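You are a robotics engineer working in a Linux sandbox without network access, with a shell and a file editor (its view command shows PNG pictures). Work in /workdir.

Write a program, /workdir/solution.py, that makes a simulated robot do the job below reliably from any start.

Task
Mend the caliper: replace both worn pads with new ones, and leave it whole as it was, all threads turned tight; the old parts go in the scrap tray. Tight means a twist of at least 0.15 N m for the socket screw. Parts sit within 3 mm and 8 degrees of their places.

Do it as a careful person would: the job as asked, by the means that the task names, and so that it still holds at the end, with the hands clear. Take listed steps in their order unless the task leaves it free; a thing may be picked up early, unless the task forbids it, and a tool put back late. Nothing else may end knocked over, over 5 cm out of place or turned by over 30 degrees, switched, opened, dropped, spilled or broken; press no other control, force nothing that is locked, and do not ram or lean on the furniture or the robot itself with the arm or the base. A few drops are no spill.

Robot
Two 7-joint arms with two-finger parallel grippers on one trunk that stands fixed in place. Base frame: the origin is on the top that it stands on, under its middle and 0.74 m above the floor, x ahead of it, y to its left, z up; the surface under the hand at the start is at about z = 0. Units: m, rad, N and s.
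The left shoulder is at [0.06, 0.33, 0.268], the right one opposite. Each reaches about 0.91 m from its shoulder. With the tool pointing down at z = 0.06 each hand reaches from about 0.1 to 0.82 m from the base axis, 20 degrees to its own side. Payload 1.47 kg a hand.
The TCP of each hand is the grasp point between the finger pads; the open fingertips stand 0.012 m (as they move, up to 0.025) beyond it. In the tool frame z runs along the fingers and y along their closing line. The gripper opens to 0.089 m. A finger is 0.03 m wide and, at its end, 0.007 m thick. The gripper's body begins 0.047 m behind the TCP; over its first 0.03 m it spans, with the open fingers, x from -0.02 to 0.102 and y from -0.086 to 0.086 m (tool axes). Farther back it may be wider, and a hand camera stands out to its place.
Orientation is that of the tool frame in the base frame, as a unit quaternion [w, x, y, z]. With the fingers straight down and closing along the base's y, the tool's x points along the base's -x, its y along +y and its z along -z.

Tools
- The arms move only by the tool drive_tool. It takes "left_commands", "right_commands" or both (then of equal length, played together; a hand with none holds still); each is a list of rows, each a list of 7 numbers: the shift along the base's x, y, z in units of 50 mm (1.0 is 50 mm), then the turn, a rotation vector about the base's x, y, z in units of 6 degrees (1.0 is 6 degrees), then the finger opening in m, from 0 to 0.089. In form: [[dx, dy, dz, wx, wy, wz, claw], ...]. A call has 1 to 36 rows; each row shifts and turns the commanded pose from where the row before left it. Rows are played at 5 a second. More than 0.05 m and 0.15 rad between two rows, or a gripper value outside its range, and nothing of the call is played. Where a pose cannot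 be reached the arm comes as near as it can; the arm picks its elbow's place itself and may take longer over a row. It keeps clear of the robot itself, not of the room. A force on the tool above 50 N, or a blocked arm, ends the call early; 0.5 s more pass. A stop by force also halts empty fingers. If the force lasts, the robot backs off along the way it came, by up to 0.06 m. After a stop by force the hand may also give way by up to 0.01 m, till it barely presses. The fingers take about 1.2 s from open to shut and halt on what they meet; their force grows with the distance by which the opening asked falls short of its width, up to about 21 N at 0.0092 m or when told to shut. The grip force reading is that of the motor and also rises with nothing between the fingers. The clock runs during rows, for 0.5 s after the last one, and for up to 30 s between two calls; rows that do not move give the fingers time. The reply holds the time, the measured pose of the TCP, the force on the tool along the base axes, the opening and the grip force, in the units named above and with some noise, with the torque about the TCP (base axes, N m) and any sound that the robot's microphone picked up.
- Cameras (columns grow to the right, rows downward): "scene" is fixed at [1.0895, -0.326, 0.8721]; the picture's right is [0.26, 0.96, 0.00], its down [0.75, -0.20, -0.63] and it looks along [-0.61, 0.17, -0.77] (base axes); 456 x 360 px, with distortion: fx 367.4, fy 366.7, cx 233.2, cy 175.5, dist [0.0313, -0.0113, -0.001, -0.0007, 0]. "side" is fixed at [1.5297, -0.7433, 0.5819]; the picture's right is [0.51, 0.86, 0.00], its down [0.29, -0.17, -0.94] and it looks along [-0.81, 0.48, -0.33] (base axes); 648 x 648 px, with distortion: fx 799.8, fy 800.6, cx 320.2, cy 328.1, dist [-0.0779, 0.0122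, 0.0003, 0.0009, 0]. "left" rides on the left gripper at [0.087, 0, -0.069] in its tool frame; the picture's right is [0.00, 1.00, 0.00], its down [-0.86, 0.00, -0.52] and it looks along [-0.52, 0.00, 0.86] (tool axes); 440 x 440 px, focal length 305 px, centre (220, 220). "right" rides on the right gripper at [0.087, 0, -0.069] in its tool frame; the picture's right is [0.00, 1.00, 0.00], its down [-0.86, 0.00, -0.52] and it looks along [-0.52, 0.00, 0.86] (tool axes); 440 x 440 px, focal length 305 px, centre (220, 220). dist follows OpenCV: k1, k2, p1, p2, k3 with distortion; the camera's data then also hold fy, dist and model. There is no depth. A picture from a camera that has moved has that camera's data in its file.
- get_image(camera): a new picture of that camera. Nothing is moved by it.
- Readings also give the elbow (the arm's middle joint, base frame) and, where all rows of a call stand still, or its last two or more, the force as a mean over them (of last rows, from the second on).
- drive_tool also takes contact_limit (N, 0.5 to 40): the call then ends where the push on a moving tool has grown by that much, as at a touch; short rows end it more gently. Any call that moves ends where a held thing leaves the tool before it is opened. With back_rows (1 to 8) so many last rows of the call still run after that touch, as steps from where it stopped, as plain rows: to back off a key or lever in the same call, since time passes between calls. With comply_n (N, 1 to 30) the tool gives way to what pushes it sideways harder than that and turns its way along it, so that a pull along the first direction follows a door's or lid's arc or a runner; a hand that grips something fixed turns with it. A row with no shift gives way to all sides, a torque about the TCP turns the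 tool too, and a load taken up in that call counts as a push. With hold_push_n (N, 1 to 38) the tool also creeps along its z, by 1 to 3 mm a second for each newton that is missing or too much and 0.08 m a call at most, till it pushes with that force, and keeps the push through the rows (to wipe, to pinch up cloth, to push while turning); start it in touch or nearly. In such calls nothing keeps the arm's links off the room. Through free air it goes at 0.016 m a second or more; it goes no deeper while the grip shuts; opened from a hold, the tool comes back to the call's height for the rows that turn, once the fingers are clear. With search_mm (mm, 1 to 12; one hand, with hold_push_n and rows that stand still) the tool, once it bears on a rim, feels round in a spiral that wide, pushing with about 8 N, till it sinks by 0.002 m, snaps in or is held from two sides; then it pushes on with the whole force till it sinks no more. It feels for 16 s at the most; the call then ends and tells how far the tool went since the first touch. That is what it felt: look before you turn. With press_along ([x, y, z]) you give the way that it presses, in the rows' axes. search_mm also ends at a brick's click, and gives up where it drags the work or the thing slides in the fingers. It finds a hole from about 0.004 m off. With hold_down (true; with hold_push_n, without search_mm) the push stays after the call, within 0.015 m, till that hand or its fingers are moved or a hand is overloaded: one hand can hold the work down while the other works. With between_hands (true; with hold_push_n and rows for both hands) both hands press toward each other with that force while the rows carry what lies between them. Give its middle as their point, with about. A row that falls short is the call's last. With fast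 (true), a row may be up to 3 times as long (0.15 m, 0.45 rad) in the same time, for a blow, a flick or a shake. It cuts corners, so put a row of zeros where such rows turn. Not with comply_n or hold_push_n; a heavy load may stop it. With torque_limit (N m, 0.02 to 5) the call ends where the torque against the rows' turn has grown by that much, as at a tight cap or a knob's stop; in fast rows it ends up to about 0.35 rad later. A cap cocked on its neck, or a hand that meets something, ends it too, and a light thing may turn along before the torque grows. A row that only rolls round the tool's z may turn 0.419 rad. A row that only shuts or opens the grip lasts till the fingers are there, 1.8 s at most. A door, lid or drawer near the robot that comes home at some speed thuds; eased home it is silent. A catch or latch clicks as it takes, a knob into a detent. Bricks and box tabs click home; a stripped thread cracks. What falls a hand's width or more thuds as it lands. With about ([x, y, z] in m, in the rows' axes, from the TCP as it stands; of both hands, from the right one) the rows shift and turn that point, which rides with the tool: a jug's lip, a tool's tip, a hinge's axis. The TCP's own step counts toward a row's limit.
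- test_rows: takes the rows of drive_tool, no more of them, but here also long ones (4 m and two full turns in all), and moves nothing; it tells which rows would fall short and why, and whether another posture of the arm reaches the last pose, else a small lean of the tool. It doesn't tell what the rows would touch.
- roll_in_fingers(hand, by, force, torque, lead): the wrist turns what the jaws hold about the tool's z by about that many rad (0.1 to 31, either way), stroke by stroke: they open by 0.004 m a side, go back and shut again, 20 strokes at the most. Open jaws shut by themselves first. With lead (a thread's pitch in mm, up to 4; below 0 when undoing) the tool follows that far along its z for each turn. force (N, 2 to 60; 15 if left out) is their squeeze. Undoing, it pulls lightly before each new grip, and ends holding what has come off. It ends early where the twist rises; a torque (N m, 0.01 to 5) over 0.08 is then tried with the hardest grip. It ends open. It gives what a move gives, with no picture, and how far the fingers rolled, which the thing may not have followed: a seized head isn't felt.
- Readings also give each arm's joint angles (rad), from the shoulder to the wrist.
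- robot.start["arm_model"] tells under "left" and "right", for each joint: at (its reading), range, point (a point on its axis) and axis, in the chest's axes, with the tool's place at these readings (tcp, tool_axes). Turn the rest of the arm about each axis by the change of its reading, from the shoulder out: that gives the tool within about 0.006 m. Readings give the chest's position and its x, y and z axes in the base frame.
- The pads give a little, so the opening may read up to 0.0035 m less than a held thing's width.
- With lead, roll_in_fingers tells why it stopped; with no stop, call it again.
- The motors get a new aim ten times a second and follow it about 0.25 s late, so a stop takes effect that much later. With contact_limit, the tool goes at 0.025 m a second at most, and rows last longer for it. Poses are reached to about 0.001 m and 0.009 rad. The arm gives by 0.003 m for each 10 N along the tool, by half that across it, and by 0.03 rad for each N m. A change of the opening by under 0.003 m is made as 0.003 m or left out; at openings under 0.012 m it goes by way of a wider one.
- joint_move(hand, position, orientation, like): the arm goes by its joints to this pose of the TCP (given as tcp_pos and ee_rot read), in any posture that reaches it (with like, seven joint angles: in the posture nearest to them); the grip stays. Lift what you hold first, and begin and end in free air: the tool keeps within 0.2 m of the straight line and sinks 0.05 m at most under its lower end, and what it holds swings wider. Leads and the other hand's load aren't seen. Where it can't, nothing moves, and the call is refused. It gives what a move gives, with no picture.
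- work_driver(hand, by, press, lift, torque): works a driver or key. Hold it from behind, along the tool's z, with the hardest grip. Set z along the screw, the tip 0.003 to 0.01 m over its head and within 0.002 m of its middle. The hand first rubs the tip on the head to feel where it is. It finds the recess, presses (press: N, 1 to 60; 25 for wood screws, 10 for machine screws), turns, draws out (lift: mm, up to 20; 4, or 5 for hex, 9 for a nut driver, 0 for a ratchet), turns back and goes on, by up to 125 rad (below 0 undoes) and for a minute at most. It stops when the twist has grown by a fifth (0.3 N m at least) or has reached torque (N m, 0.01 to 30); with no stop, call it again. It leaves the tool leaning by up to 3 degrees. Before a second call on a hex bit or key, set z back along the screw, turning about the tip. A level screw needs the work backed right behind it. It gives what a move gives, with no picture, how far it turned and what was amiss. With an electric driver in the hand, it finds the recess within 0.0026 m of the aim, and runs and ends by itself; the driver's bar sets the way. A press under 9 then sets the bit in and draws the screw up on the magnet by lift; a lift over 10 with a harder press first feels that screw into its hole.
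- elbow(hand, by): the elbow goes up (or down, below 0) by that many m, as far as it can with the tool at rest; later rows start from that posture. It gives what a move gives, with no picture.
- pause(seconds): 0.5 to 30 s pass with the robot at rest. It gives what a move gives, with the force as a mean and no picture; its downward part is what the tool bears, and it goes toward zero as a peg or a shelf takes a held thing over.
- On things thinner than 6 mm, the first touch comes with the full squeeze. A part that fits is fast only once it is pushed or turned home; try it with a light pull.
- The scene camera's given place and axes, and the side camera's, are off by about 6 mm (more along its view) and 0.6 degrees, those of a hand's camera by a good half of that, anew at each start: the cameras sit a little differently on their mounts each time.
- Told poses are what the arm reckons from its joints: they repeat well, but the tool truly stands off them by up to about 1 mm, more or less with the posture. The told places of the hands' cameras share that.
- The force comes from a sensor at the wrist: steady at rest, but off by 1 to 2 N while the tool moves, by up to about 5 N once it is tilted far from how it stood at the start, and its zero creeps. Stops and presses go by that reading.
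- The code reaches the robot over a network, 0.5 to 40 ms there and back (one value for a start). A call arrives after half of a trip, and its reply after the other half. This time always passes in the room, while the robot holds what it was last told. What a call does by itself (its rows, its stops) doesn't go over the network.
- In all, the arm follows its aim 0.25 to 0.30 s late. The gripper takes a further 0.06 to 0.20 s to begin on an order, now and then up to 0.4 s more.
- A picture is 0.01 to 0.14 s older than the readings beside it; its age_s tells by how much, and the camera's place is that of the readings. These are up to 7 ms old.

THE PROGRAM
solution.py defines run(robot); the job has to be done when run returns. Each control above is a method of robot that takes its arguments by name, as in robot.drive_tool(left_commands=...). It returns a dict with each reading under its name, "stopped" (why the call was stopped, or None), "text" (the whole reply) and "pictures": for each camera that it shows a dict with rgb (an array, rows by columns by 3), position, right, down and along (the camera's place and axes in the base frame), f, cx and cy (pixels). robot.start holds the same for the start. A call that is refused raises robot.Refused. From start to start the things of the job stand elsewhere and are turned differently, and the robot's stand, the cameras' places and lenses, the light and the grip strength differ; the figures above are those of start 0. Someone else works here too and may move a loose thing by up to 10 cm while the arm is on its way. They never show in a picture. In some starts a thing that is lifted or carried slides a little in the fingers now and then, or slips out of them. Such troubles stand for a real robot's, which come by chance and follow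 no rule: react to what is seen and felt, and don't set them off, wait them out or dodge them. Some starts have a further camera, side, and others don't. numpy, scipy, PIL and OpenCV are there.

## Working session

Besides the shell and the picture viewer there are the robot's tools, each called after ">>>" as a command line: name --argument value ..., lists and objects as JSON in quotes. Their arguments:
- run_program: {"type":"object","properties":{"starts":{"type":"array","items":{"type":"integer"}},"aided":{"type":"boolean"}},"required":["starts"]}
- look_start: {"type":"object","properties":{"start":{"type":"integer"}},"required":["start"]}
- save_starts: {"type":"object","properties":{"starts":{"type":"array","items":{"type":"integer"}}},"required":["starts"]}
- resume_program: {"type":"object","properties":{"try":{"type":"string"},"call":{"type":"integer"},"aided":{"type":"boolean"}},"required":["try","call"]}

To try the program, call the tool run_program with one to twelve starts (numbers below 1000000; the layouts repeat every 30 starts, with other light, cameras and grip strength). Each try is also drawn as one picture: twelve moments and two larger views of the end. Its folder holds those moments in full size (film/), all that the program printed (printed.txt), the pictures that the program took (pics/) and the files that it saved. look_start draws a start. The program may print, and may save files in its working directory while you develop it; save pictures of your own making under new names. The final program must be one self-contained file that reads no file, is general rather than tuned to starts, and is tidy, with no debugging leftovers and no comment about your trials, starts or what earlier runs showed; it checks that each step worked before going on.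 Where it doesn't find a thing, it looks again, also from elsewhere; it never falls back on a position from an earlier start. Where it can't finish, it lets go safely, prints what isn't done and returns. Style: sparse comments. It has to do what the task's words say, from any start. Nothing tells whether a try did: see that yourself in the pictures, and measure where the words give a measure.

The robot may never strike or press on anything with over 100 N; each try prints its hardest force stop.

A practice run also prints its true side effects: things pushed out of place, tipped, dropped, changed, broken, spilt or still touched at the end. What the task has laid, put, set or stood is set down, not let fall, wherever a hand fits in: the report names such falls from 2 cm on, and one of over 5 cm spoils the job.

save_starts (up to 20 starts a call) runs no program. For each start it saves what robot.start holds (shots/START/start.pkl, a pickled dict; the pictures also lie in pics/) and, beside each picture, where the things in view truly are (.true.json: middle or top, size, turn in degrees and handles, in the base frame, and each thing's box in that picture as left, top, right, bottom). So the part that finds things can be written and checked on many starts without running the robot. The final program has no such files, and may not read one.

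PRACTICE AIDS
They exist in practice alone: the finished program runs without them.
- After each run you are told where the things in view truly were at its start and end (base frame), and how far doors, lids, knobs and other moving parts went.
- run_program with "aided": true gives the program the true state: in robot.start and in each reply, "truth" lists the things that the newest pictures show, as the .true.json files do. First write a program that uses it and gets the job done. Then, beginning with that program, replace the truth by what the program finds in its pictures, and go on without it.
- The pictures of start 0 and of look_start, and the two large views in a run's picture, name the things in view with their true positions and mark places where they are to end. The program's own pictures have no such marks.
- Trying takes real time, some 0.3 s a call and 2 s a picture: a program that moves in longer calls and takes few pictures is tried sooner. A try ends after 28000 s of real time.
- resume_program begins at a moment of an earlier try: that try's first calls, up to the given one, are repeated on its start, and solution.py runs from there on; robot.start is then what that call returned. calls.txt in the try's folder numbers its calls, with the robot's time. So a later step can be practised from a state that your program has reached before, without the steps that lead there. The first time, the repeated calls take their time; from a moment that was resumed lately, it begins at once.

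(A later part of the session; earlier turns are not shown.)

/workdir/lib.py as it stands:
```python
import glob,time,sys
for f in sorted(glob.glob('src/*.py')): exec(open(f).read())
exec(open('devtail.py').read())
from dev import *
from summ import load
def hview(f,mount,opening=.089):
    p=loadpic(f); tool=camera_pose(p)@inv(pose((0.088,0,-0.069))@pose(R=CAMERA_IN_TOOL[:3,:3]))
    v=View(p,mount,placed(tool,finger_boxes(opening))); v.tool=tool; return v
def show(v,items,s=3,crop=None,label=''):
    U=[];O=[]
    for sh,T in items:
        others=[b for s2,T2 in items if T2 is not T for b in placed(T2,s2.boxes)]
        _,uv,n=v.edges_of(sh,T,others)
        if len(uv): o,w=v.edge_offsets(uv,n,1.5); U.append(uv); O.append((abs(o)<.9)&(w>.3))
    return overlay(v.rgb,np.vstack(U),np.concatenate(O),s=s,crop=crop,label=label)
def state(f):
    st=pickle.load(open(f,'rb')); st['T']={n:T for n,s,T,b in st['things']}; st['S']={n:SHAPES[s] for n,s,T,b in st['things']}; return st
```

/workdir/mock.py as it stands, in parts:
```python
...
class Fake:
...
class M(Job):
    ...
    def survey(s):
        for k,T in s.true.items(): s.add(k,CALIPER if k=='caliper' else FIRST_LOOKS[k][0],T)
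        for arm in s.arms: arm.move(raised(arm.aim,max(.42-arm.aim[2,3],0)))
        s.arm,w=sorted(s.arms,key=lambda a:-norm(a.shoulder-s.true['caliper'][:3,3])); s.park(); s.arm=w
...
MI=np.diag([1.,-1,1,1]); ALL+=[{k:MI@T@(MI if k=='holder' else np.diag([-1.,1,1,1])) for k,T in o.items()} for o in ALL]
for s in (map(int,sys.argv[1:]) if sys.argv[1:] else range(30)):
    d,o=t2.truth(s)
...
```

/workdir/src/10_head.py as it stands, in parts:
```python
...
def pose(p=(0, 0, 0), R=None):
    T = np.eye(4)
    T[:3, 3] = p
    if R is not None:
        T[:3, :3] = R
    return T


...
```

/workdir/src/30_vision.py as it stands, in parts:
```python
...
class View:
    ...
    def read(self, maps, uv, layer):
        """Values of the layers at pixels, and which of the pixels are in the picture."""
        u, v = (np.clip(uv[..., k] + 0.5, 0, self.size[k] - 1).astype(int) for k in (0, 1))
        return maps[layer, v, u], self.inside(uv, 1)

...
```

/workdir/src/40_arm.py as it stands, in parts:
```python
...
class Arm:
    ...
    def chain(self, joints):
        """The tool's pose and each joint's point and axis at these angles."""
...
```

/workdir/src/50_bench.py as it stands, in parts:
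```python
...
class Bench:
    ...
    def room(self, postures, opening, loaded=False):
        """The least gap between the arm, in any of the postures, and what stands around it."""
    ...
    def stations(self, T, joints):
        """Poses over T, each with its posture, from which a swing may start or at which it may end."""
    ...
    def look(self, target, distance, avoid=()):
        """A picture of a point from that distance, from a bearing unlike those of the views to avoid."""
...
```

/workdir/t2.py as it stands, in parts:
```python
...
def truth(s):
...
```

```bash
cd /workdir; ls runs | tail -5; for r in 34 55; do echo "=========== $r"; grep -v "stroke\|drawn\|TRUE\|STATE\|<drive_tool> stopped in row .* TOUCH" runs/018_start$r/printed.txt | cut -c1-170; done | head -330
```

```text
017_start0
018_start31
018_start32
018_start34
018_start55
=========== 34
[16 44s] caliper [ 0.4956  0.2123 -0.    ] 44.8186
[16 44s] leaflet [0.3067 0.5507 0.    ] 27.0
[16 44s] tray [0.7449 0.4349 0.    ] 24.0
[16 44s] holder [0.18  0.191 0.   ] 48.0
[16 44s] rack [ 0.312 -0.014  0.   ] -102.0
[16 44s] key [0.1566 0.165  0.006 ] 138.0
[16 44s] bar [0.4956 0.2123 0.109 ] 44.8186
[16 44s] new pad 1 [ 0.2817 -0.0076  0.0058] -102.0
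[16 44s] worn pad 1 [0.5127 0.1951 0.038 ] 44.8186
[16 44s] spring 1 [0.5126 0.1952 0.09  ] 44.8186
[16 44s] new pad 2 [ 0.33   -0.0178  0.0058] -102.0
[16 44s] worn pad 2 [0.4784 0.2296 0.038 ] -135.1814
[16 44s] spring 2 [0.4786 0.2294 0.09  ] 44.8186
[16 44s] ===== 0 take the key
[16 44s] take key 0.018 [ 0.17  0.   -0.98] [0.1566 0.165  0.006 ]
[19 51s] locate holder 0.8704 [ 2.7 -2.6  0.1 -0.7 -0.7 -1. ]
[19 51s] inspect key 0.8049 [ 0.3  0.3  0.2  4.1 -2.4  0.8]
[21 52s] locate holder 0.804 [-0.2  0.4 -0.3 -0.4 -0.3 -0.1]
[21 52s] inspect key 0.713 [ 0.3 -0.9 -0.2 -9.4 -3.3  0.7]
[23 56s] gripped 0.018 [-0.2  0.4  0.9 -5.8 -0.2 -1.8]
[26 60s] ===== 1 undo screw 1
[28 64s] gauge key 0.7073 [  0.9   0.4   0.8  10.7 -10.5   2.9] 0.018
[30 68s] felt -0.0003 [-1.38  0.76  3.26]
[32 72s] felt 0.0006 [-1.12  1.02  3.61]
[62 151s] gauge key 0.7683 [  0.5  -0.1  -0.6   2.2 -12.9   0.7] 0.018
[64 155s] felt 0.0004 [-0.63  0.75  3.02]
[66 159s] felt 0.0078 [-0.62  0.5   2.85]
[68 162s] ===== 2 undo screw 2
[70 168s] gauge key 0.7683 [  1.   -0.   -0.1   3.4 -12.9   2. ] 0.018
[72 172s] felt -0.0001 [-1.24  0.63  2.91]
[74 176s] felt 0.0003 [-0.95  0.76  2.82]
[104 255s] gauge wide 0.5714 0.8333 [ -0.9   0.5   2.4 -20.3 -24.3  -1. ]
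[104 255s] gauge key 0.8333 [ -1.   -0.2   2.4   1.5 -31.6  -1. ] 0.018
[104 255s] SLID
[106 259s] felt 0.002 [-0.5   0.87  3.74]
[108 263s] felt 0.0082 [-1.08  0.5   3.79]
[110 266s] ===== 3 put the key down
[112 269s] gauge wide 0.5357 0.5789 [   7.7   -6.3   -3.9  -85.8 -103.2    0.3]
[112 269s] gauge key 0.5357 [  1.5  -0.7   0.   -3.8 -17.6   1.1] 0.018
[112 269s] locate holder 0.8584 [0.1 0.  0.1 0.  0.9 0.1]
[118 279s] lowered key 0.0003 stopped in row 22 (left hand): TOUCHuc [-0.6  0.6  0.9] [-0.  -0.4  0.3 -1.4  0.4  0.8]
[119 279s] locate holder 0.7925 [-0.2 -0.1  0.2  0.7  1.4 -4.1]
[122 283s] ===== 4 take off the bar
[122 283s] take bar 0.024 [ 0.  0. -1.] [0.3957 0.372  0.0004]
[125 286s] inspect bar 0.8611 [  0.1  -0.3   0.5 -10.9  -2.    0.4]
[128 290s] gripped 0.024 [ 0.1 -0.4  0.1  1.7 -1.3 -0.4]
[133 296s] gauge bar 0.8312 [ 0.3 -0.5 -0.2  1.4 -3.5  2.4] 0.024
[139 306s] lowered bar 0.0004 stopped in row 24 (left hand): TOUCHuc [-0.3  0.2 -2.2] [ 0.4  0.6  0.4  0.4 -4.7  0.7]
[142 309s] ===== 5 take off spring 1
[142 309s] take spring 1 0.035 [ 0.  0. -1.] [0.5958 0.3926 0.0004]
[145 312s] inspect spring 1 0.9195 [ 0.2 -0.3  0.2  0.9  2.7  3.6]
[150 319s] gripped 0.0356 [-0.1 -0.1  0.5 -4.1 -0.7 -4.5]
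[155 326s] gauge spring 1 0.8049 [ 0.2 -0.4 -0.  -5.   6.1  2.7] 0.0356
[157 332s] lowered spring 1 -0.0001 stopped in row 24 (left hand): TOUCHuc [-0.7  0.6  0.7] [ 0.3  0.2 -0.1 -0.2  0.6 -0. ]
[160 335s] ===== 6 take off spring 2
[160 335s] take spring 2 0.035 [ 0.  0. -1.] [0.5356 0.4724 0.0004]
[162 338s] inspect spring 2 0.8256 [ 0.1 -0.3  0.4 10.6 11.7  2.6]
[165 343s] gripped 0.0356 [-0.5 -0.2  0.6 -0.6  0.8 -3.3]
[169 348s] gauge spring 2 0.878 [  0.2  -0.5  -0.4  -6.4 -23.8   0.3] 0.0356
[169 348s] SLID
[172 355s] lowered spring 2 -0.0004 stopped in row 24 (left hand): TOUCHuc [-0.4  0.5  1. ] [ 0.2  0.6 -0.4  4.7 -1.1 -0.6]
[175 359s] ===== 7 scrap worn pad 1
[175 359s] take worn pad 1 0.03 [ 0.    0.5  -0.87] [0.7725 0.3728 0.01  ]
[178 364s] inspect worn pad 1 0.5446 [  0.6  -0.7   0.2 -13.5  -9.5   0. ]
[181 369s] gripped 0.03 [-0.2  0.2 -0.1 -0.7  2.7  1.3]
[186 376s] gauge worn pad 1 0.7083 [ 0.1 -0.3 -1.9 -9.4 -9.7 -1.5] 0.03
[186 376s] SLID
[186 376s] locate tray 0.8182 [ -0.5  -0.2  -0.5   0.9   0.8 -24.3]
[188 383s] lowered worn pad 1 -0.0011 stopped in row 25 (left hand): TOUCHuc [2.  1.2 0.3] [ 0.5  0.4 -1.1  0.1 -5.4  6.4]
[189 383s] locate tray 0.8718 [ 1.  -2.7 -0.3  1.1  0.2 -1.2]
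[192 387s] ===== 8 scrap worn pad 2
[192 387s] take worn pad 2 0.03 [ 0.    0.5  -0.87] [0.7455 0.432  0.0092]
[194 390s] inspect worn pad 2 0.8025 [-0.3  1.1  0.1 14.2 11.2 -0.9]
[197 395s] gripped 0.03 [ 0.1 -0.4 -0.  -1.5 -2.   1.7]
[201 401s] gauge worn pad 2 0.7273 [-0.8 -0.3 -2.2  2.1 32.8 -2.5] 0.03
[201 401s] SLID
[201 401s] locate tray 0.7634 [-0.3 -0.3 -0.4  3.9 -2.   2.5]
[203 408s] lowered worn pad 2 0.0011 stopped in row 25 (left hand): TOUCHuc [1.4 0.3 0.8] [ 0.3 -0.5  1.1 -9.2 -5.3 -2.1]
[204 408s] locate tray 0.9014 [ 4.4 -8.7 -0.2  2.2  0.9 -2.8]
[207 412s] ===== 9 fit new pad 1
[207 412s] take new pad 1 0.03 [ 0.  0. -1.] [0.4784 0.2302 0.0381]
[209 414s] locate rack 0.4599 [ 4.9 -1.6 -0.5 -1.1 -3.5  5.8]
[209 414s] searched rack 0.3697 [ 2.7  0.2 -0.4 -1.4  0.7 64.5]
[212 419s] searched rack 0.4841 [ 5.  -1.6 -0.4 -0.9 -2.6  5.6]
[215 427s] searched rack 0.8753 [    0.5    -0.5    -1.      1.3    -0.2 -3137.1]
[215 427s] take new pad 1 0.03 [ 0.  0. -1.] [0.5132 0.1952 0.038 ]
[217 435s] locate rack 0.9155 [-0.9 -0.2  0.1 -0.8 -1.   0.5]
[217 435s] inspect new pad 1 0.9043 [ 0.4  0.1 -0.  -0.  -7.9  0.1]
[219 436s] locate rack 0.843 [-0.3  0.3  0.   0.1 -0.  -1. ]
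[219 436s] inspect new pad 1 0.8286 [ 0.1 -0.2 -0.1 -2.9 -4.5 -0.5]
[224 443s] gripped 0.03 [ 0.   0.1 -0.6  2.7  4.9 -2.6]
[229 449s] gauge new pad 1 0.8065 [  1.2  -0.5   0.8  -4.7 -23.4   0.7] 0.03
[229 449s] SLID
[235 460s] lowered new pad 1 -0.0009 stopped in row 27 (left hand): TOUCHuc [-0.5  0.3 -2.8] [ 0.  -0.2 -0.9  1.4 -0.1 -0.3]
[238 462s] inspect new pad 1 0.8641 [  0.6  -0.2  -0.1 -20.1 -17.    2.4]
[238 462s] fitted new pad 1 [  0.2  -0.8  -1.  -25.4   1.    2.1]
[239 464s] ===== 10 fit new pad 2
[239 464s] take new pad 2 0.03 [ 0.  0. -1.] [0.4783 0.2302 0.038 ]
[241 467s] locate rack 0.9491 [ 1.  -0.6  0.1  1.8  1.8  2.7]
[241 467s] inspect new pad 2 0.9147 [-0.2  0.1 -0.1  3.2  3.   1.9]
[243 468s] locate rack 0.879 [-0.4  0.3  0.3  0.5  0.8 -1. ]
[243 468s] inspect new pad 2 0.811 [-0.4  0.1 -0.   1.1  8.2 -1.1]
[246 473s] gripped 0.03 [-0.8  0.   0.5 -0.9  2.  -5.4]
[251 480s] gauge new pad 2 0.7083 [  0.7  -0.5   0.8  -4.3 -12.6  -0.4] 0.03
[254 488s] lowered new pad 2 -0.0012 stopped in row 27 (left hand): TOUCHuc [-0.5 -0.1 -3.3] [ 0.4 -0.1 -1.2  0.9 -0.8 -3.1]
[257 490s] inspect new pad 2 0.8762 [-0.1  1.   0.3  9.3  7.8  0.6]
[257 490s] fitted new pad 2 [ 0.8  0.5 -0.9 12.1 -2.2 -2.5]
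[258 492s] ===== 11 fit spring 1
[258 492s] take spring 1 0.035 [ 0.  0. -1.] [0.5125 0.1955 0.0899]
[261 496s] locate spring 1 0.8851 [-0.4  0.3 -0.2 -0.3  0.  -7. ]
[263 497s] locate spring 1 0.869 [-0.1  0.1 -0.3  0.5 -0.3  2.5]
[265 501s] gripped 0.0356 [-0.4 -0.1  0.4  0.6 -4.3 -1.4]
[270 508s] gauge spring 1 0.8 [  0.3  -0.6   0.3  -5.1 -30.5  -2.7] 0.0356
[270 508s] SLID
[274 516s] lowered spring 1 0.0005 stopped in row 26 (left hand): TOUCHuc [-0.2  0.1  0. ] [ 1.  -0.1  0.5  1.7 -3.2  1.4]
[277 519s] inspect spring 1 0.908 [ 0.3 -0.3  0.  -6.5  0.   4. ]
[277 519s] fitted spring 1 [ 0.6 -1.3  0.5 -5.6  1.1  5.4]
[278 520s] ===== 12 fit spring 2
[278 520s] take spring 2 0.035 [ 0.  0. -1.] [0.4794 0.2303 0.0901]
[280 523s] locate spring 2 0.8276 [-0.4 -0.7  0.2  0.3  0.3 -8.4]
[282 525s] locate spring 2 0.881 [-0.1  0.1 -0.2  0.2  1.6  8.5]
[284 528s] gripped 0.0356 [-0.  -0.   0.6  1.   0.9 -5. ]
[289 535s] gauge spring 2 0.878 [  0.4  -0.4   0.7  -4.2 -23.6   0.4] 0.0356
[289 535s] SLID
[293 544s] lowered spring 2 0.0007 stopped in row 25 (left hand): TOUCHuc [-0.6  0.2  0.2] [ 0.4 -0.5  0.7  0.7 -0.7 -0.6]
[296 546s] inspect spring 2 0.8605 [ 0.4 -0.2  0.  13.7 14.5  2.3]
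[296 546s] fitted spring 2 [ 0.1 -1.   0.7 20.  -0.3  1.7]
[297 548s] ===== 13 fit the bar
[297 548s] take bar 0.024 [ 0.  0. -1.] [0.4958 0.2124 0.109 ]
[300 550s] locate bar 0.8889 [ 0.4  0.2 -0.3  0.1 -0.6 -2.4]
[302 552s] locate bar 0.8963 [-0.5  0.3 -0.5  0.1 -0.4 -0.3]
[304 556s] gripped 0.024 [-0.5 -0.3  0.7  2.  -0.1 -3.2]
[309 562s] gauge bar 0.7403 [ 0.1 -0.3  0.2  0.9  1.   0.6] 0.024
[311 568s] lowered bar -0.0003 stopped in row 21 (left hand): TOUCHuc [-0.9  0.6 -3. ] [ 0.2 -0.3 -0.3 -1.9 -0.   2.5]
[314 571s] inspect bar 0.875 [ 0.3  0.1  0.4 -5.5  7.1 -3.3]
[314 571s] fitted bar [ 0.2 -0.5  0.  -0.2 10.2 -0.8]
[315 573s] ===== 14 take the key again
[315 573s] take key 0.018 [ 0.17  0.   -0.98] [0.1592 0.1623 0.0062]
[318 576s] locate holder 0.7051 [-0.2 -0.4 -0.1  7.9 -0.   2. ]
[318 576s] inspect key 0.8211 [ -1.8   2.5  -0.4  -6.5 -17.5  -7.3]
[320 577s] locate holder 0.7487 [ 0.1  0.3 -0.2 -0.5 -4.8 -2.6]
[320 577s] inspect key 0.798 [  1.1  -0.5  -0.2  -6.5 -12.9   6.3]
[324 583s] gripped 0.018 [ 0.6 -0.1  0.6 -2.7 -0.3 -0.8]
[327 587s] ===== 15 tighten screw 1
[329 590s] gauge key 0.7073 [-0.3  0.2  0.9  7.4  2.1  2.9] 0.018
[331 594s] felt -0.0011 [-0.82  0.69  2.86]
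[333 598s] felt 0.008 [-1.13  0.73  2.99]
[361 679s]   <drive_tool> stopped in row 22 (left hand): the torque grew by the amount asked; th
[362 681s] tighten 0.05 -0.0005
[363 682s] tighten 0.35 -0.0005
[364 683s] eased [-0.01  0.25  0.03]
[367 690s] gauge key 0.7375 [  0.4   0.    0.1   2.8 -16.9  -0.1] 0.018
[369 694s] felt -0.0002 [-1.36  1.05  2.83]
[371 698s] felt 0.0007 [-1.54  1.05  2.04]
[373 701s] ===== 16 tighten screw 2
[375 708s] gauge wide 0.4756 0.5 [ -8.4   7.2  -7.7  94.9 108.1  -1.6]
[375 708s] gauge key 0.4756 [  0.4   0.3  -0.7   7.8 -11.1   2.2] 0.018
[377 712s] felt -0.0001 [-0.41  0.87  2.98]
[379 716s] felt 0.008 [-1.38  0.82  3.2 ]
[404 788s]   <drive_tool> stopped in row 15 (left hand): the torque grew by the amount asked; th
[405 789s] tighten 0.2 -0.0003
[406 791s] tighten 0.3 -0.0003
[407 792s] tighten 0.4 -0.0003
[408 793s] eased [-0.07  0.07  0.11]
[409 794s] eased [-0.25  0.21  0.01]
[412 801s] gauge wide 0.5366 0.7143 [ -0.1  -0.2  -0.5   9.1 -22.9   0.5]
[412 801s] gauge key 0.7143 [ -0.1  -0.1  -0.5   1.7 -24.5   0.6] 0.018
[412 801s] SLID
[414 805s] felt -0.0004 [-1.47  0.56  2.63]
[416 809s] felt 0.0005 [-1.2   0.31  1.81]
[418 812s] ===== 17 put the key back
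[420 816s] gauge key 0.7143 [ 0.1 -0.6 -0.1 -2.6 -0.8  0.9] 0.018
[420 816s] locate holder 0.8407 [ 0.1  0.8 -0.1 -1.1  0.6 -5.7]
[424 824s] lowered key 0.0001 stopped in row 22 (left hand): TOUCHuc [-0.8  0.4  0.1] [-0.2  0.3  0.1  3.  -1.  -3.3]
[425 824s] locate holder 0.7524 [-0.4 -0.2  0.1 -0.1  1.8  0.9]
=========== 55
[16 45s] caliper [ 0.4958 -0.1414 -0.    ] 135.0653
[16 45s] leaflet [ 0.336  -0.4507  0.    ] 132.0
[16 45s] tray [0.2603 0.0182 0.    ] 18.0
[16 45s] holder [ 0.619 -0.464  0.   ] 108.0
[16 45s] rack [ 0.776 -0.325  0.   ] 114.0
[16 45s] key [ 0.6298 -0.4973  0.006 ] -162.0
[16 45s] bar [ 0.4958 -0.1414  0.109 ] 135.0653
[16 45s] new pad 1 [ 0.8043 -0.3124  0.0058] 114.0
[16 45s] worn pad 1 [ 0.513  -0.1242  0.038 ] 135.0653
[16 45s] spring 1 [ 0.5128 -0.1243  0.09  ] 135.0653
[16 45s] new pad 2 [ 0.7591 -0.3325  0.0058] 114.0
[16 45s] worn pad 2 [ 0.4786 -0.1586  0.038 ] -44.9347
[16 45s] spring 2 [ 0.4788 -0.1585  0.09  ] 135.0653
[16 45s] ===== 0 take the key
[16 45s] take key 0.018 [ 0.  0. -1.] [ 0.6298 -0.4973  0.006 ]
[19 53s] locate holder 0.899 [ 2.9  0.8  0.  -0.3 -0.9 17.4]
[19 53s] inspect key 0.9035 [-0.1  0.1  0.2  1.5  1.1  0.6]
[21 54s] locate holder 0.8806 [-0.2  0.2 -0.3 -0.3 -1.5  2.7]
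[21 54s] inspect key 0.8796 [ 0.6 -0.6 -0.1 -6.8 -6.4 -0.3]
[27 62s] gripped 0.018 [-0.3  0.4 -0.4 -3.5  2.1 -0.9]
[30 66s] ===== 1 undo screw 1
[32 71s] gauge wide 0.6712 0.6892 [ 0.3 -1.1  0.6 -5.8 -3.5  0.8]
[32 71s] gauge key 0.6712 [ 0.5 -0.   0.   3.  -4.6  2.2] 0.018
[34 75s] felt 0.0001 [-0.87 -0.52  3.21]
[36 79s] felt 0.0002 [-1.51 -0.42  3.78]
[66 160s] gauge key 0.8049 [ 0.5 -0.1  0.7 -1.7 -3.4  0.2] 0.018
[68 164s] felt -0.0005 [-1.27 -0.17  3.11]
[70 168s] felt 0.0078 [-0.94 -0.28  3.51]
[72 171s] ===== 2 undo screw 2
[74 178s] gauge key 0.7746 [ 0.2  0.   0.3 -0.2  0.8 -0.1] 0.018
[76 182s] felt -0.0 [-1.43 -0.21  3.22]
[78 186s] felt 0.0004 [-1.53 -0.18  3.52]
[108 265s] gauge key 0.7439 [ 0.4 -0.  -0.1 -0.8 -0.4 -0.2] 0.018
[110 270s] felt -0.0004 [-1.58  0.06  3.16]
[112 274s] felt 0.0079 [-1.11  0.59  3.47]
[114 276s] ===== 3 put the key down
[116 279s] gauge key 0.726 [ 0.1  0.1 -0.6  2.   0.7  1.3] 0.0176
[116 279s] locate holder 0.8246 [-0.1  0.   0.2 -1.1  1.1 -3.2]
[120 288s] lowered key 0.0002 stopped in row 23 (right hand): TOUCHu [-1.   0.5  0.8] [-0.3 -0.1  0.2  3.  -4.6  0.6]
[121 288s] locate holder 0.81 [-0.1 -0.2  0.1 -0.8  1.4  1.9]
[124 292s] ===== 4 take off the bar
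[124 292s] take bar 0.024 [ 0.  0. -1.] [ 0.5758 -0.3409  0.0004]
[127 296s] inspect bar 0.9051 [  0.4   0.1   0.5  -4.5 -17.9   0.2]
[130 301s] gripped 0.024 [-0.1  0.1 -0.1 -1.2  1.2  1.4]
[134 305s] gauge bar 0.8588 [ 0.4  0.3 -0.7 -1.5 -5.6  0.7] 0.024
[136 311s] lowered bar 0.0019 stopped in row 21 (right hand): TOUCHu [-0.6  0.7 -2.4] [-0.4  0.2  1.9  1.8  3.  -3. ]
[139 315s] ===== 5 take off spring 1
[139 315s] take spring 1 0.035 [ 0.  0. -1.] [ 0.3959 -0.2617  0.0004]
[142 319s] inspect spring 1 0.908 [ 0.3  0.2  0.2 -7.4  6.5  2.4]
[145 324s] gripped 0.0356 [-0.6  0.   0.  -1.6 -1.8 -3.2]
[150 329s] gauge spring 1 0.85 [ 0.4  0.  -0.4  3.  -0.8 -4.1] 0.0356
[156 339s] lowered spring 1 -0.0001 stopped in row 24 (right hand): TOUCHu [-0.8  0.4  0.2] [ 0.9 -0.1 -0.1 -2.5  1.5  3.5]
[159 343s] ===== 6 take off spring 2
[159 343s] take spring 2 0.035 [ 0.  0. -1.] [ 0.456  -0.3213  0.0004]
[161 345s] inspect spring 2 0.8736 [  0.1   0.    0.1 -19.2  16.7   1.5]
[164 350s] gripped 0.0356 [-0.  -0.3 -0.3 -1.7 -3.4  0.5]
[169 356s] gauge wide 0.5 0.75 [-1.6  0.5 -0.9 22.5 65.9  6.1]
[169 356s] gauge spring 2 0.75 [  1.7  -0.   -0.9  -4.9 -69.5   6. ] 0.0356
[169 356s] SLID
[175 366s] lowered spring 2 -0.001 stopped in row 24 (right hand): TOUCHu [-1.   0.2  0.6] [ 0.2  1.2 -1.   2.1 -2.7 -0.4]
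[178 370s] ===== 7 scrap worn pad 1
[178 370s] take worn pad 1 0.03 [-0.   -0.34 -0.94] [ 0.1957 -0.0028  0.007 ]
[181 375s] inspect worn pad 1 0.7982 [-0.  -0.4 -0.  -7.3  0.3  5.1]
[184 380s] gripped 0.0299 [ 0.   0.6 -0.3 -1.5  1.4  0.5]
[189 386s] gauge worn pad 1 0.7889 [-1.2 -0.2 -3.9  4.3 64.4 -2.9] 0.0299
[189 386s] SLID
[189 386s] locate tray 0.7111 [ 6.6  3.  -1.1  0.1 -2.   8.7]
[195 397s] lowered worn pad 1 -0.0022 stopped in row 25 (right hand): TOUCHu [-1.1  0.3 -2. ] [ 0.1 -0.6 -2.2 -0.3  2.3  0.7]
[196 397s] locate tray 0.0 [ 1.9 -6.6  0.  -0.  -0.   1.8]
[196 397s] searched tray 0.7222 [-18.2  -0.1   0.1   0.8  -0.    4.3]
[199 401s] ===== 8 scrap worn pad 2
[199 401s] take worn pad 2 0.03 [ 0.    0.5  -0.87] [ 0.1844 -0.0007  0.0188]
[201 405s] inspect worn pad 2 0.85 [ -1.   -1.    0.  -16.5  19.6  -0.5]
[204 410s] gripped 0.0299 [ 0.2 -0.  -0.2  0.5 -0.2  4.6]
[209 417s] gauge worn pad 2 0.8652 [-0.2 -0.3 -2.3 -1.4 34.5 -3.1] 0.0299
[209 417s] SLID
[209 417s] locate tray 0.7955 [15.7 -0.2 -0.3  0.3 -1.9 10.8]
[214 427s] lowered worn pad 2 -0.0032 None [-0.8  0.2  0.4] [ 0.1 -0.8 -3.2 -3.4  5.4 -0.3]
[215 427s] locate tray 0.5 [  3.4  -6.6   0.3   0.6  -0.7 -10.6]
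[215 427s] searched tray 0.5333 [ 11.3 -30.2   0.3   0.7  -0.7 -11. ]
[218 432s] searched tray 0.875 [ 3.6 -2.7  0.3 -0.1 -0.1 -9.4]
[221 436s] gauge wide 0.6364 0.8068 [ -0.9  -0.7   3.3 -16.3  57.    4.4]
[221 436s] gauge worn pad 2 0.8068 [  1.    0.4   3.3  -3.2 -59.1   4.7] 0.0299
[221 436s] SLID
[221 436s] locate tray 0.875 [-3.2  1.8 -0.2  0.6 -1.6 -4.3]
[223 443s] lowered worn pad 2 -0.002 None [0.3 0.9 1.4] [ 1.1  0.2 -2.  -1.4 10.2  0.3]
[224 443s] locate tray 0.5333 [ 3.3 -6.7  0.1  0.2 -0.5  3.5]
[224 443s] searched tray 0.4667 [-4.8 17.9  0.2  0.3 -0.5  0.5]
[227 448s] searched tray 0.7385 [ 2.1  0.4  0.1 -0.1 -0.1  3.1]
[230 452s] gauge worn pad 2 0.8372 [  0.7  -0.5   2.7  -0.4 -42.   -5.5] 0.0299
[230 452s] SLID
[230 452s] locate tray 0.8571 [-2.2  0.1 -0.2  0.9 -1.6 -3.1]
[236 462s] lowered worn pad 2 -0.0022 None [0.3 0.7 1.7] [ 0.9  0.1 -2.2 -1.9  8.4 -1.1]
[237 462s] locate tray 0.8 [-3.7 -8.4 -0.   0.3  0.1  3.2]
[240 467s] ===== 9 fit new pad 1
[240 467s] take new pad 1 0.03 [-0.   -0.17 -0.98] [ 0.514  -0.1242  0.0382]
[243 471s] locate rack 0.9254 [  1.6   5.5  -0.6  -0.7   0.8 -36.1]
[243 471s] inspect new pad 1 0.8403 [ 0.2 -0.  -0.2  0.8 -5.   0.2]
[245 473s] locate rack 0.8618 [ 0.4  0.6  0.4 -0.1 -2.6  1.1]
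[245 473s] inspect new pad 1 0.7753 [ 0.   0.1  0.3  0.6 -0.1  0.5]
[248 478s] gripped 0.0299 [ 0.3  0.4 -0.5 -1.7  0.9  2.7]
[253 485s] gauge wide 0.6667 0.7111 [ 0.  -0.7  0.  -4.5 -2.5 -3.7]
[253 485s] gauge new pad 1 0.6667 [ 0.5  0.5  0.2  5.2 -3.  -3. ] 0.0299
[259 496s] lowered new pad 1 -0.0007 stopped in row 27 (right hand): TOUCHu [-0.5  0.7 -1.8] [ 0.2  0.3 -0.7  3.  -0.4  0.1]
[262 499s] inspect new pad 1 0.9057 [ 0.5  0.1 -0.1 11.7 -9.6 -1.9]
[262 499s] fitted new pad 1 [ -0.2  -0.7  -0.8 -17.5  -3.2  -1.9]
[263 500s] ===== 10 fit new pad 2
[263 500s] take new pad 2 0.03 [-0.   -0.17 -0.98] [ 0.4789 -0.1592  0.0383]
[265 505s] locate rack 0.9495 [ 0.3 -0.  -0.2 -1.1 -1.4  1.5]
[265 505s] inspect new pad 2 0.916 [-0.1 -0.1 -0.  -1.7  1.3 -0.8]
[267 506s] locate rack 0.9019 [-0.4  0.   0.5 -0.4 -0.2 -0.8]
[267 506s] inspect new pad 2 0.8846 [-0.  -0.   0.2  0.5 -3.8  0.3]
[274 516s] gripped 0.0299 [0.2 0.5 0.6 1.3 1.  2.7]
[279 524s] gauge new pad 2 0.7453 [-0.1  0.6  0.2  6.  -3.9  1.2] 0.0299
[281 531s] lowered new pad 2 -0.0005 stopped in row 27 (right hand): TOUCHu [-0.3  0.8 -2.1] [-0.5  0.  -0.5  1.4  5.6  2.3]
[284 534s] inspect new pad 2 0.9065 [ 0.1 -0.1  0.2 -5.7  6.7 -4.3]
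[284 534s] fitted new pad 2 [ 0.2  0.3 -0.3 11.8 -5.7 -2. ]
[285 536s] ===== 11 fit spring 1
[285 536s] take spring 1 0.035 [ 0.  0. -1.] [ 0.5132 -0.1246  0.0899]
[288 538s] locate spring 1 0.907 [ 0.2 -0.2 -0.2 -0.3  0.3 -5.5]
[290 539s] locate spring 1 0.8941 [ 0.2  0.  -0.3 -0.3  0.9  2. ]
[296 547s] gripped 0.0356 [ 0.4 -0.2  0.4 -0.8  0.8 -0.4]
[301 553s] gauge spring 1 0.7805 [ 0.1  0.1  0.6 -4.2 -8.6  8.1] 0.0356
[303 560s] lowered spring 1 -0.0006 stopped in row 26 (right hand): TOUCHu [-0.8  0.8  0.5] [ 0.1  0.2 -0.6  2.2 -1.2  1.7]
[306 562s] inspect spring 1 0.8851 [ 0.1 -0.7  0.3  4.2 -4.3  1.8]
[306 562s] fitted spring 1 [-0.5  0.2 -0.3 -8.4 -0.7  3.5]
[307 564s] ===== 12 fit spring 2
[307 564s] take spring 2 0.035 [ 0.  0. -1.] [ 0.4791 -0.1587  0.0902]
[309 566s] locate spring 2 0.6628 [ 1.6 -0.9  0.  -0.4 -0.4  3.2]
[311 568s] locate spring 2 0.7176 [ 0.1  0.1  0.4 -1.  -0.  -4.8]
[313 572s] gripped 0.0356 [-0.1 -0.1  0.2 -0.6  3.1  3.9]
[318 580s] gauge spring 2 0.825 [  0.4   0.2  -0.    5.2 -20.6  -4.2] 0.0356
[320 587s] lowered spring 2 -0.0002 stopped in row 26 (right hand): TOUCHu [-0.7  0.3  0.5] [ 0.6  0.3 -0.2  6.7  3.5 -0.7]
[323 590s] inspect spring 2 0.8488 [ -0.1  -0.8   0.2 -25.2  17.4  -2.9]
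[323 590s] fitted spring 2 [-0.7 -0.  -0.  27.9 -1.7 -3.7]
[324 592s] ===== 13 fit the bar
[324 592s] take bar 0.024 [ 0.  0. -1.] [ 0.496  -0.1413  0.1091]
[327 596s] locate bar 0.7569 [ 1.5 -0.6 -0.7 -0.3 -1.8  4. ]
[329 597s] locate bar 0.8264 [-0.7  0.1 -1.1 -0.6 -2.7 -1.4]
[336 606s] gripped 0.024 [ 0.2  0.6  0.3 -0.   5.6 -2.6]
[341 612s] gauge bar 0.7176 [ 0.1  0.2 -0.2  2.   0.9  2.5] 0.024
[347 622s] lowered bar -0.0 stopped in row 21 (right hand): TOUCHu [-0.8  0.  -1.7] [ 0.1  0.  -0.   0.7 -0.7 -1.9]
[350 625s] inspect bar 0.8981 [  0.7   0.1   0.1 -12.   -5.4   1.1]
[350 625s] fitted bar [-0.5 -0.6  0.   3.7 12.3 -0.7]
[351 626s] ===== 14 take the key again
[351 626s] take key 0.018 [ 0.  0. -1.] [ 0.6328 -0.4962  0.0062]
[354 630s] locate holder 0.7163 [-0.3  0.8 -0.3 -4.1  0.9  0.3]
[354 630s] inspect key 0.7982 [ 2.5  0.9  0.7 -5.1 14.  -1.2]
[356 631s] locate holder 0.8454 [ 0.1 -0.6  0.2 -6.3  0.7  3.7]
[356 631s] inspect key 0.8596 [-0.6 -0.7  0.  -7.7  6.5  0.9]
[359 636s] gripped 0.018 [-0.2  0.2 -0.1 -0.9  0.3 -3.6]
[362 640s] ===== 15 tighten screw 1
[364 644s] gauge key 0.875 [  2.1   0.6   0.8  -0.5 -21.9   3.9] 0.018
```

View /workdir/runs/018_start34/film.png

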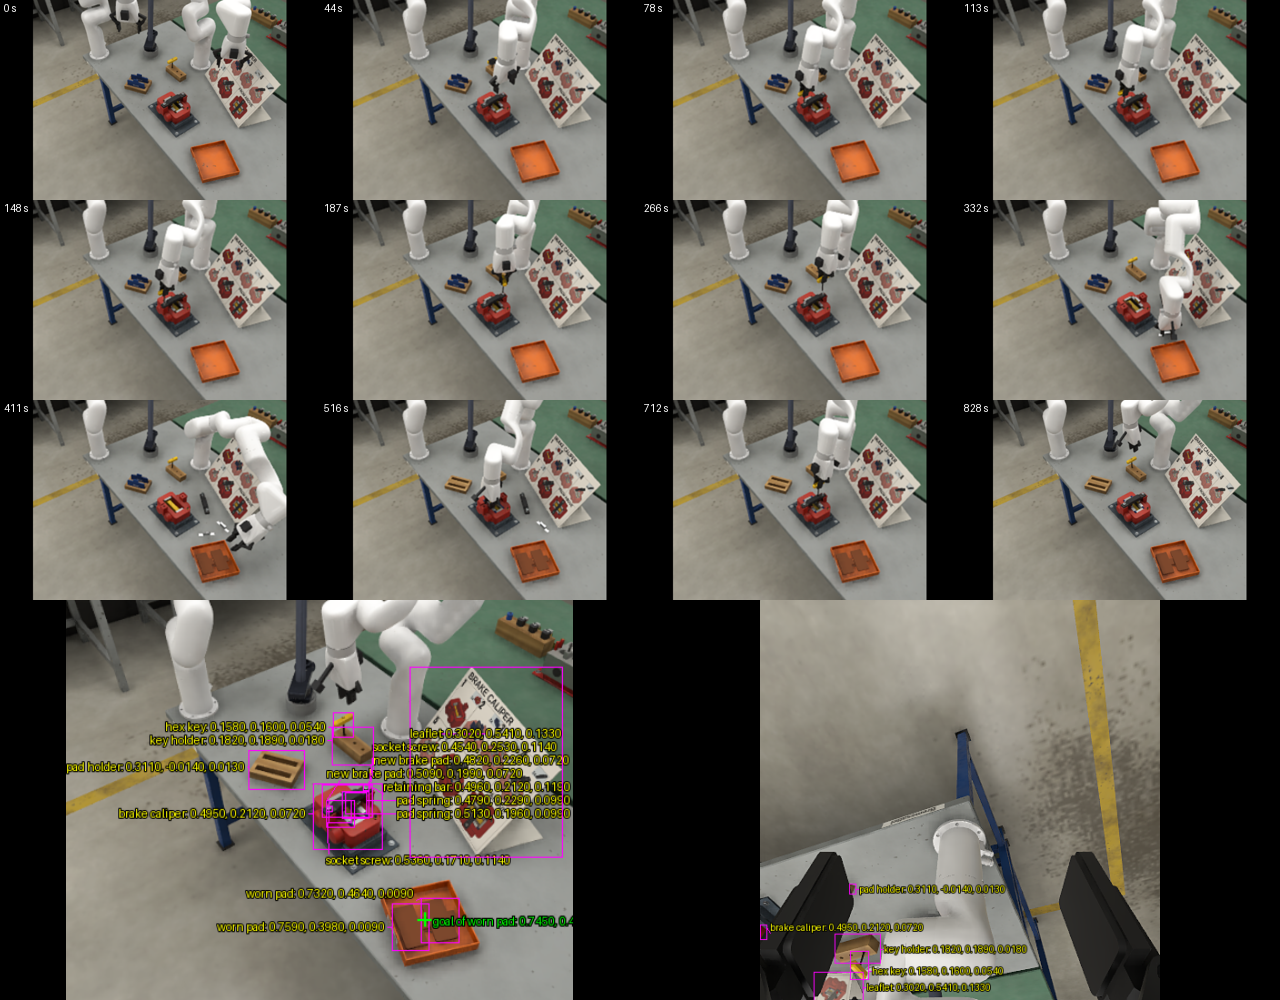

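```bash
cd /workdir && cat > t12.py <<'E'
import sys; S=[int(a) for a in sys.argv[1:]] or range(30); sys.argv=['x','-1']
src=open('mock.py').read(); exec(src[:src.index("for s in (map")])
for s in S:
    d,o=t2.truth(s); JOB=job=M(Fake(d)); job.true={'caliper':o['caliper']}; job.survey(); arm=job.arm
    try: job.look(o['caliper'][:3,3],.55); print(s,'ok',np.round(arm.pose[:3,3],2))
    except Trouble as e:
        tb=sys.exc_info()[2]
        while tb.tb_next: tb=tb.tb_next
        L=tb.tb_frame.f_locals; T=L['T']; goal=L['goal']
        print(s,e,np.round(arm.joints,2),np.round(goal,2),arm.aim[:3,3],T[:3,3],job.room([arm.joints],.089),job.room([goal],.089))
        for (r1,A,first) in job.stations(arm.aim,arm.joints)[::4]:
          for (r2,B,last) in job.stations(T,goal)[::4]:
            swing = np.linspace(first, last, 24); way = np.array([arm.chain(joints)[0][:3, 3] for joints in swing])
            print('   ',r1,r2,'sink %.3f room %.3f'%(way[[0,-1],2].min()-way[:,2].min(),job.room(swing,arm.opening,True)),np.round(first,1),np.round(last,1))
E
python3 t12.py; cat runs/018_start31/calls.txt runs/018_start32/calls.txt | cut -c1-200
```

```text
0 ok [ 0.42 -0.14  0.44]
1 there is no clear way for the arm [-1.55 -0.22 -0.    1.72  0.    1.64  1.59] [-0.28 -0.79  0.    2.08 -0.18  1.66  0.74] [ 0.0686 -0.7302  0.42  ] [ 0.2951 -0.4449  0.4574] -0.0026814085447228325 0.05882935021803941
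    0 0 sink 0.000 room -0.003 [-1.5 -0.2 -0.   1.7  0.   1.6  1.6] [-0.3 -0.8  0.   2.1 -0.2  1.7  0.7]
    0 0.2 sink 0.000 room -0.003 [-1.5 -0.2 -0.   1.7  0.   1.6  1.6] [-0.2 -0.2  0.   0.9 -0.2  2.3  0.6]
    0.2 0 sink 0.000 room -0.003 [-1.6 -0.2 -0.   1.   0.   2.4  1.6] [-0.3 -0.8  0.   2.1 -0.2  1.7  0.7]
    0.2 0.2 sink 0.000 room -0.003 [-1.6 -0.2 -0.   1.   0.   2.4  1.6] [-0.2 -0.2  0.   0.9 -0.2  2.3  0.6]
2 there is no clear way for the arm [-1.55 -0.22 -0.    1.72  0.    1.64  1.59] [-0.28 -0.79  0.    2.08 -0.18  1.66  0.74] [0.0675 0.7305 0.42  ] [0.2951 0.4449 0.4574] -0.0030860983115351265 0.058440489358049394
    0 0 sink 0.000 room -0.003 [-1.6 -0.2 -0.   1.7  0.   1.6  1.6] [-0.3 -0.8  0.   2.1 -0.2  1.7  0.7]
    0 0.2 sink 0.000 room -0.003 [-1.6 -0.2 -0.   1.7  0.   1.6  1.6] [-0.2 -0.2  0.   0.9 -0.2  2.3  0.6]
    0.2 0 sink 0.000 room -0.003 [-1.6 -0.2 -0.   1.   0.   2.4  1.6] [-0.3 -0.8  0.   2.1 -0.2  1.7  0.7]
    0.2 0.2 sink 0.000 room -0.003 [-1.6 -0.2 -0.   1.   0.   2.4  1.6] [-0.2 -0.2  0.   0.9 -0.2  2.3  0.6]
3 ok [ 0.57 -0.12  0.46]
4 ok [0.48 0.19 0.46]
5 ok [ 0.58 -0.16  0.46]
6 ok [ 0.57 -0.12  0.46]
7 ok [0.48 0.23 0.46]
8 ok [ 0.42 -0.14  0.44]
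9 ok [ 0.55 -0.12  0.46]
10 ok [ 0.55 -0.12  0.46]
11 ok [ 0.42 -0.14  0.44]
12 ok [ 0.48 -0.23  0.46]
13 there is no clear way for the arm [-1.55 -0.22  0.    1.72 -0.    1.64  1.59] [-0.28 -0.79  0.    2.08 -0.18  1.66  0.73] [0.0684 0.7302 0.42  ] [0.2951 0.4449 0.4574] -0.003181808224671359 0.058197937307773936
    0 0 sink 0.000 room -0.003 [-1.6 -0.2  0.   1.7 -0.   1.6  1.6] [-0.3 -0.8  0.   2.1 -0.2  1.7  0.7]
    0 0.2 sink 0.000 room -0.003 [-1.6 -0.2  0.   1.7 -0.   1.6  1.6] [-0.2 -0.2  0.   0.9 -0.2  2.3  0.6]
    0.2 0 sink 0.000 room -0.003 [-1.5 -0.2  0.   1.  -0.   2.4  1.6] [-0.3 -0.8  0.   2.1 -0.2  1.7  0.7]
    0.2 0.2 sink 0.000 room -0.003 [-1.5 -0.2  0.   1.  -0.   2.4  1.6] [-0.2 -0.2  0.   0.9 -0.2  2.3  0.6]
14 ok [ 0.65 -0.28  0.45]
15 ok [0.55 0.12 0.46]
16 ok [0.48 0.19 0.46]
17 ok [0.48 0.19 0.46]
18 ok [ 0.48 -0.23  0.46]
19 ok [ 0.58 -0.16  0.46]
20 ok [0.55 0.12 0.46]
21 there is no clear way for the arm [-1.55 -0.22 -0.    1.72 -0.    1.64  1.59] [-0.28 -0.79  0.    2.08 -0.18  1.66  0.73] [0.0683 0.7305 0.42  ] [0.2951 0.4449 0.4574] -0.0029478196626626235 0.05845956318552163
    0 0 sink 0.000 room -0.003 [-1.6 -0.2 -0.   1.7 -0.   1.6  1.6] [-0.3 -0.8  0.   2.1 -0.2  1.7  0.7]
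    0 0.2 sink 0.000 room -0.003 [-1.6 -0.2 -0.   1.7 -0.   1.6  1.6] [-0.2 -0.2  0.   0.9 -0.2  2.3  0.6]
    0.2 0 sink 0.000 room -0.003 [-1.6 -0.2 -0.   1.  -0.   2.4  1.6] [-0.3 -0.8  0.   2.1 -0.2  1.7  0.7]
    0.2 0.2 sink 0.000 room -0.003 [-1.6 -0.2 -0.   1.  -0.   2.4  1.6] [-0.2 -0.2  0.   0.9 -0.2  2.3  0.6]
22 there is no clear way for the arm [-1.55 -0.22 -0.    1.72  0.    1.64  1.59] [-0.28 -0.79  0.    2.08 -0.18  1.66  0.73] [ 0.0693 -0.7304  0.42  ] [ 0.2951 -0.4449  0.4574] -0.0030811619850178024 0.05826595515803738
    0 0 sink 0.000 room -0.003 [-1.5 -0.2 -0.   1.7  0.   1.6  1.6] [-0.3 -0.8  0.   2.1 -0.2  1.7  0.7]
    0 0.2 sink 0.000 room -0.003 [-1.5 -0.2 -0.   1.7  0.   1.6  1.6] [-0.2 -0.2  0.   0.9 -0.2  2.3  0.6]
    0.2 0 sink 0.000 room -0.003 [-1.6 -0.2 -0.   1.   0.   2.4  1.6] [-0.3 -0.8  0.   2.1 -0.2  1.7  0.7]
    0.2 0.2 sink 0.000 room -0.003 [-1.6 -0.2 -0.   1.   0.   2.4  1.6] [-0.2 -0.2  0.   0.9 -0.2  2.3  0.6]
23 ok [ 0.57 -0.12  0.46]
24 ok [0.26 0.44 0.46]
25 ok [ 0.48 -0.16  0.46]
26 ok [0.26 0.44 0.46]
27 ok [ 0.48 -0.12  0.46]
28 there is no clear way for the arm [-1.55 -0.22 -0.    1.72  0.    1.64  1.59] [-0.28 -0.79  0.    2.08 -0.18  1.66  0.73] [0.0686 0.7304 0.42  ] [0.2951 0.4449 0.4574] -0.0030474955026272427 0.05808833484077129
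    0 0 sink 0.000 room -0.003 [-1.6 -0.2 -0.   1.7  0.   1.6  1.6] [-0.3 -0.8  0.   2.1 -0.2  1.7  0.7]
    0 0.2 sink 0.000 room -0.003 [-1.6 -0.2 -0.   1.7  0.   1.6  1.6] [-0.2 -0.2  0.   0.9 -0.2  2.3  0.6]
    0.2 0 sink 0.000 room -0.003 [-1.6 -0.2 -0.   1.   0.   2.4  1.6] [-0.3 -0.8  0.   2.1 -0.2  1.7  0.7]
    0.2 0.2 sink 0.000 room -0.003 [-1.6 -0.2 -0.   1.   0.   2.4  1.6] [-0.2 -0.2  0.   0.9 -0.2  2.3  0.6]
29 ok [ 0.65 -0.28  0.45]
1 1.4 s drive_tool
2 2.6 s drive_tool
3 10.4 s joint_move
4 12.6 s joint_move
1 1.4 s drive_tool
2 2.4 s drive_tool
3 11.5 s joint_move
4 13.7 s joint_move
```

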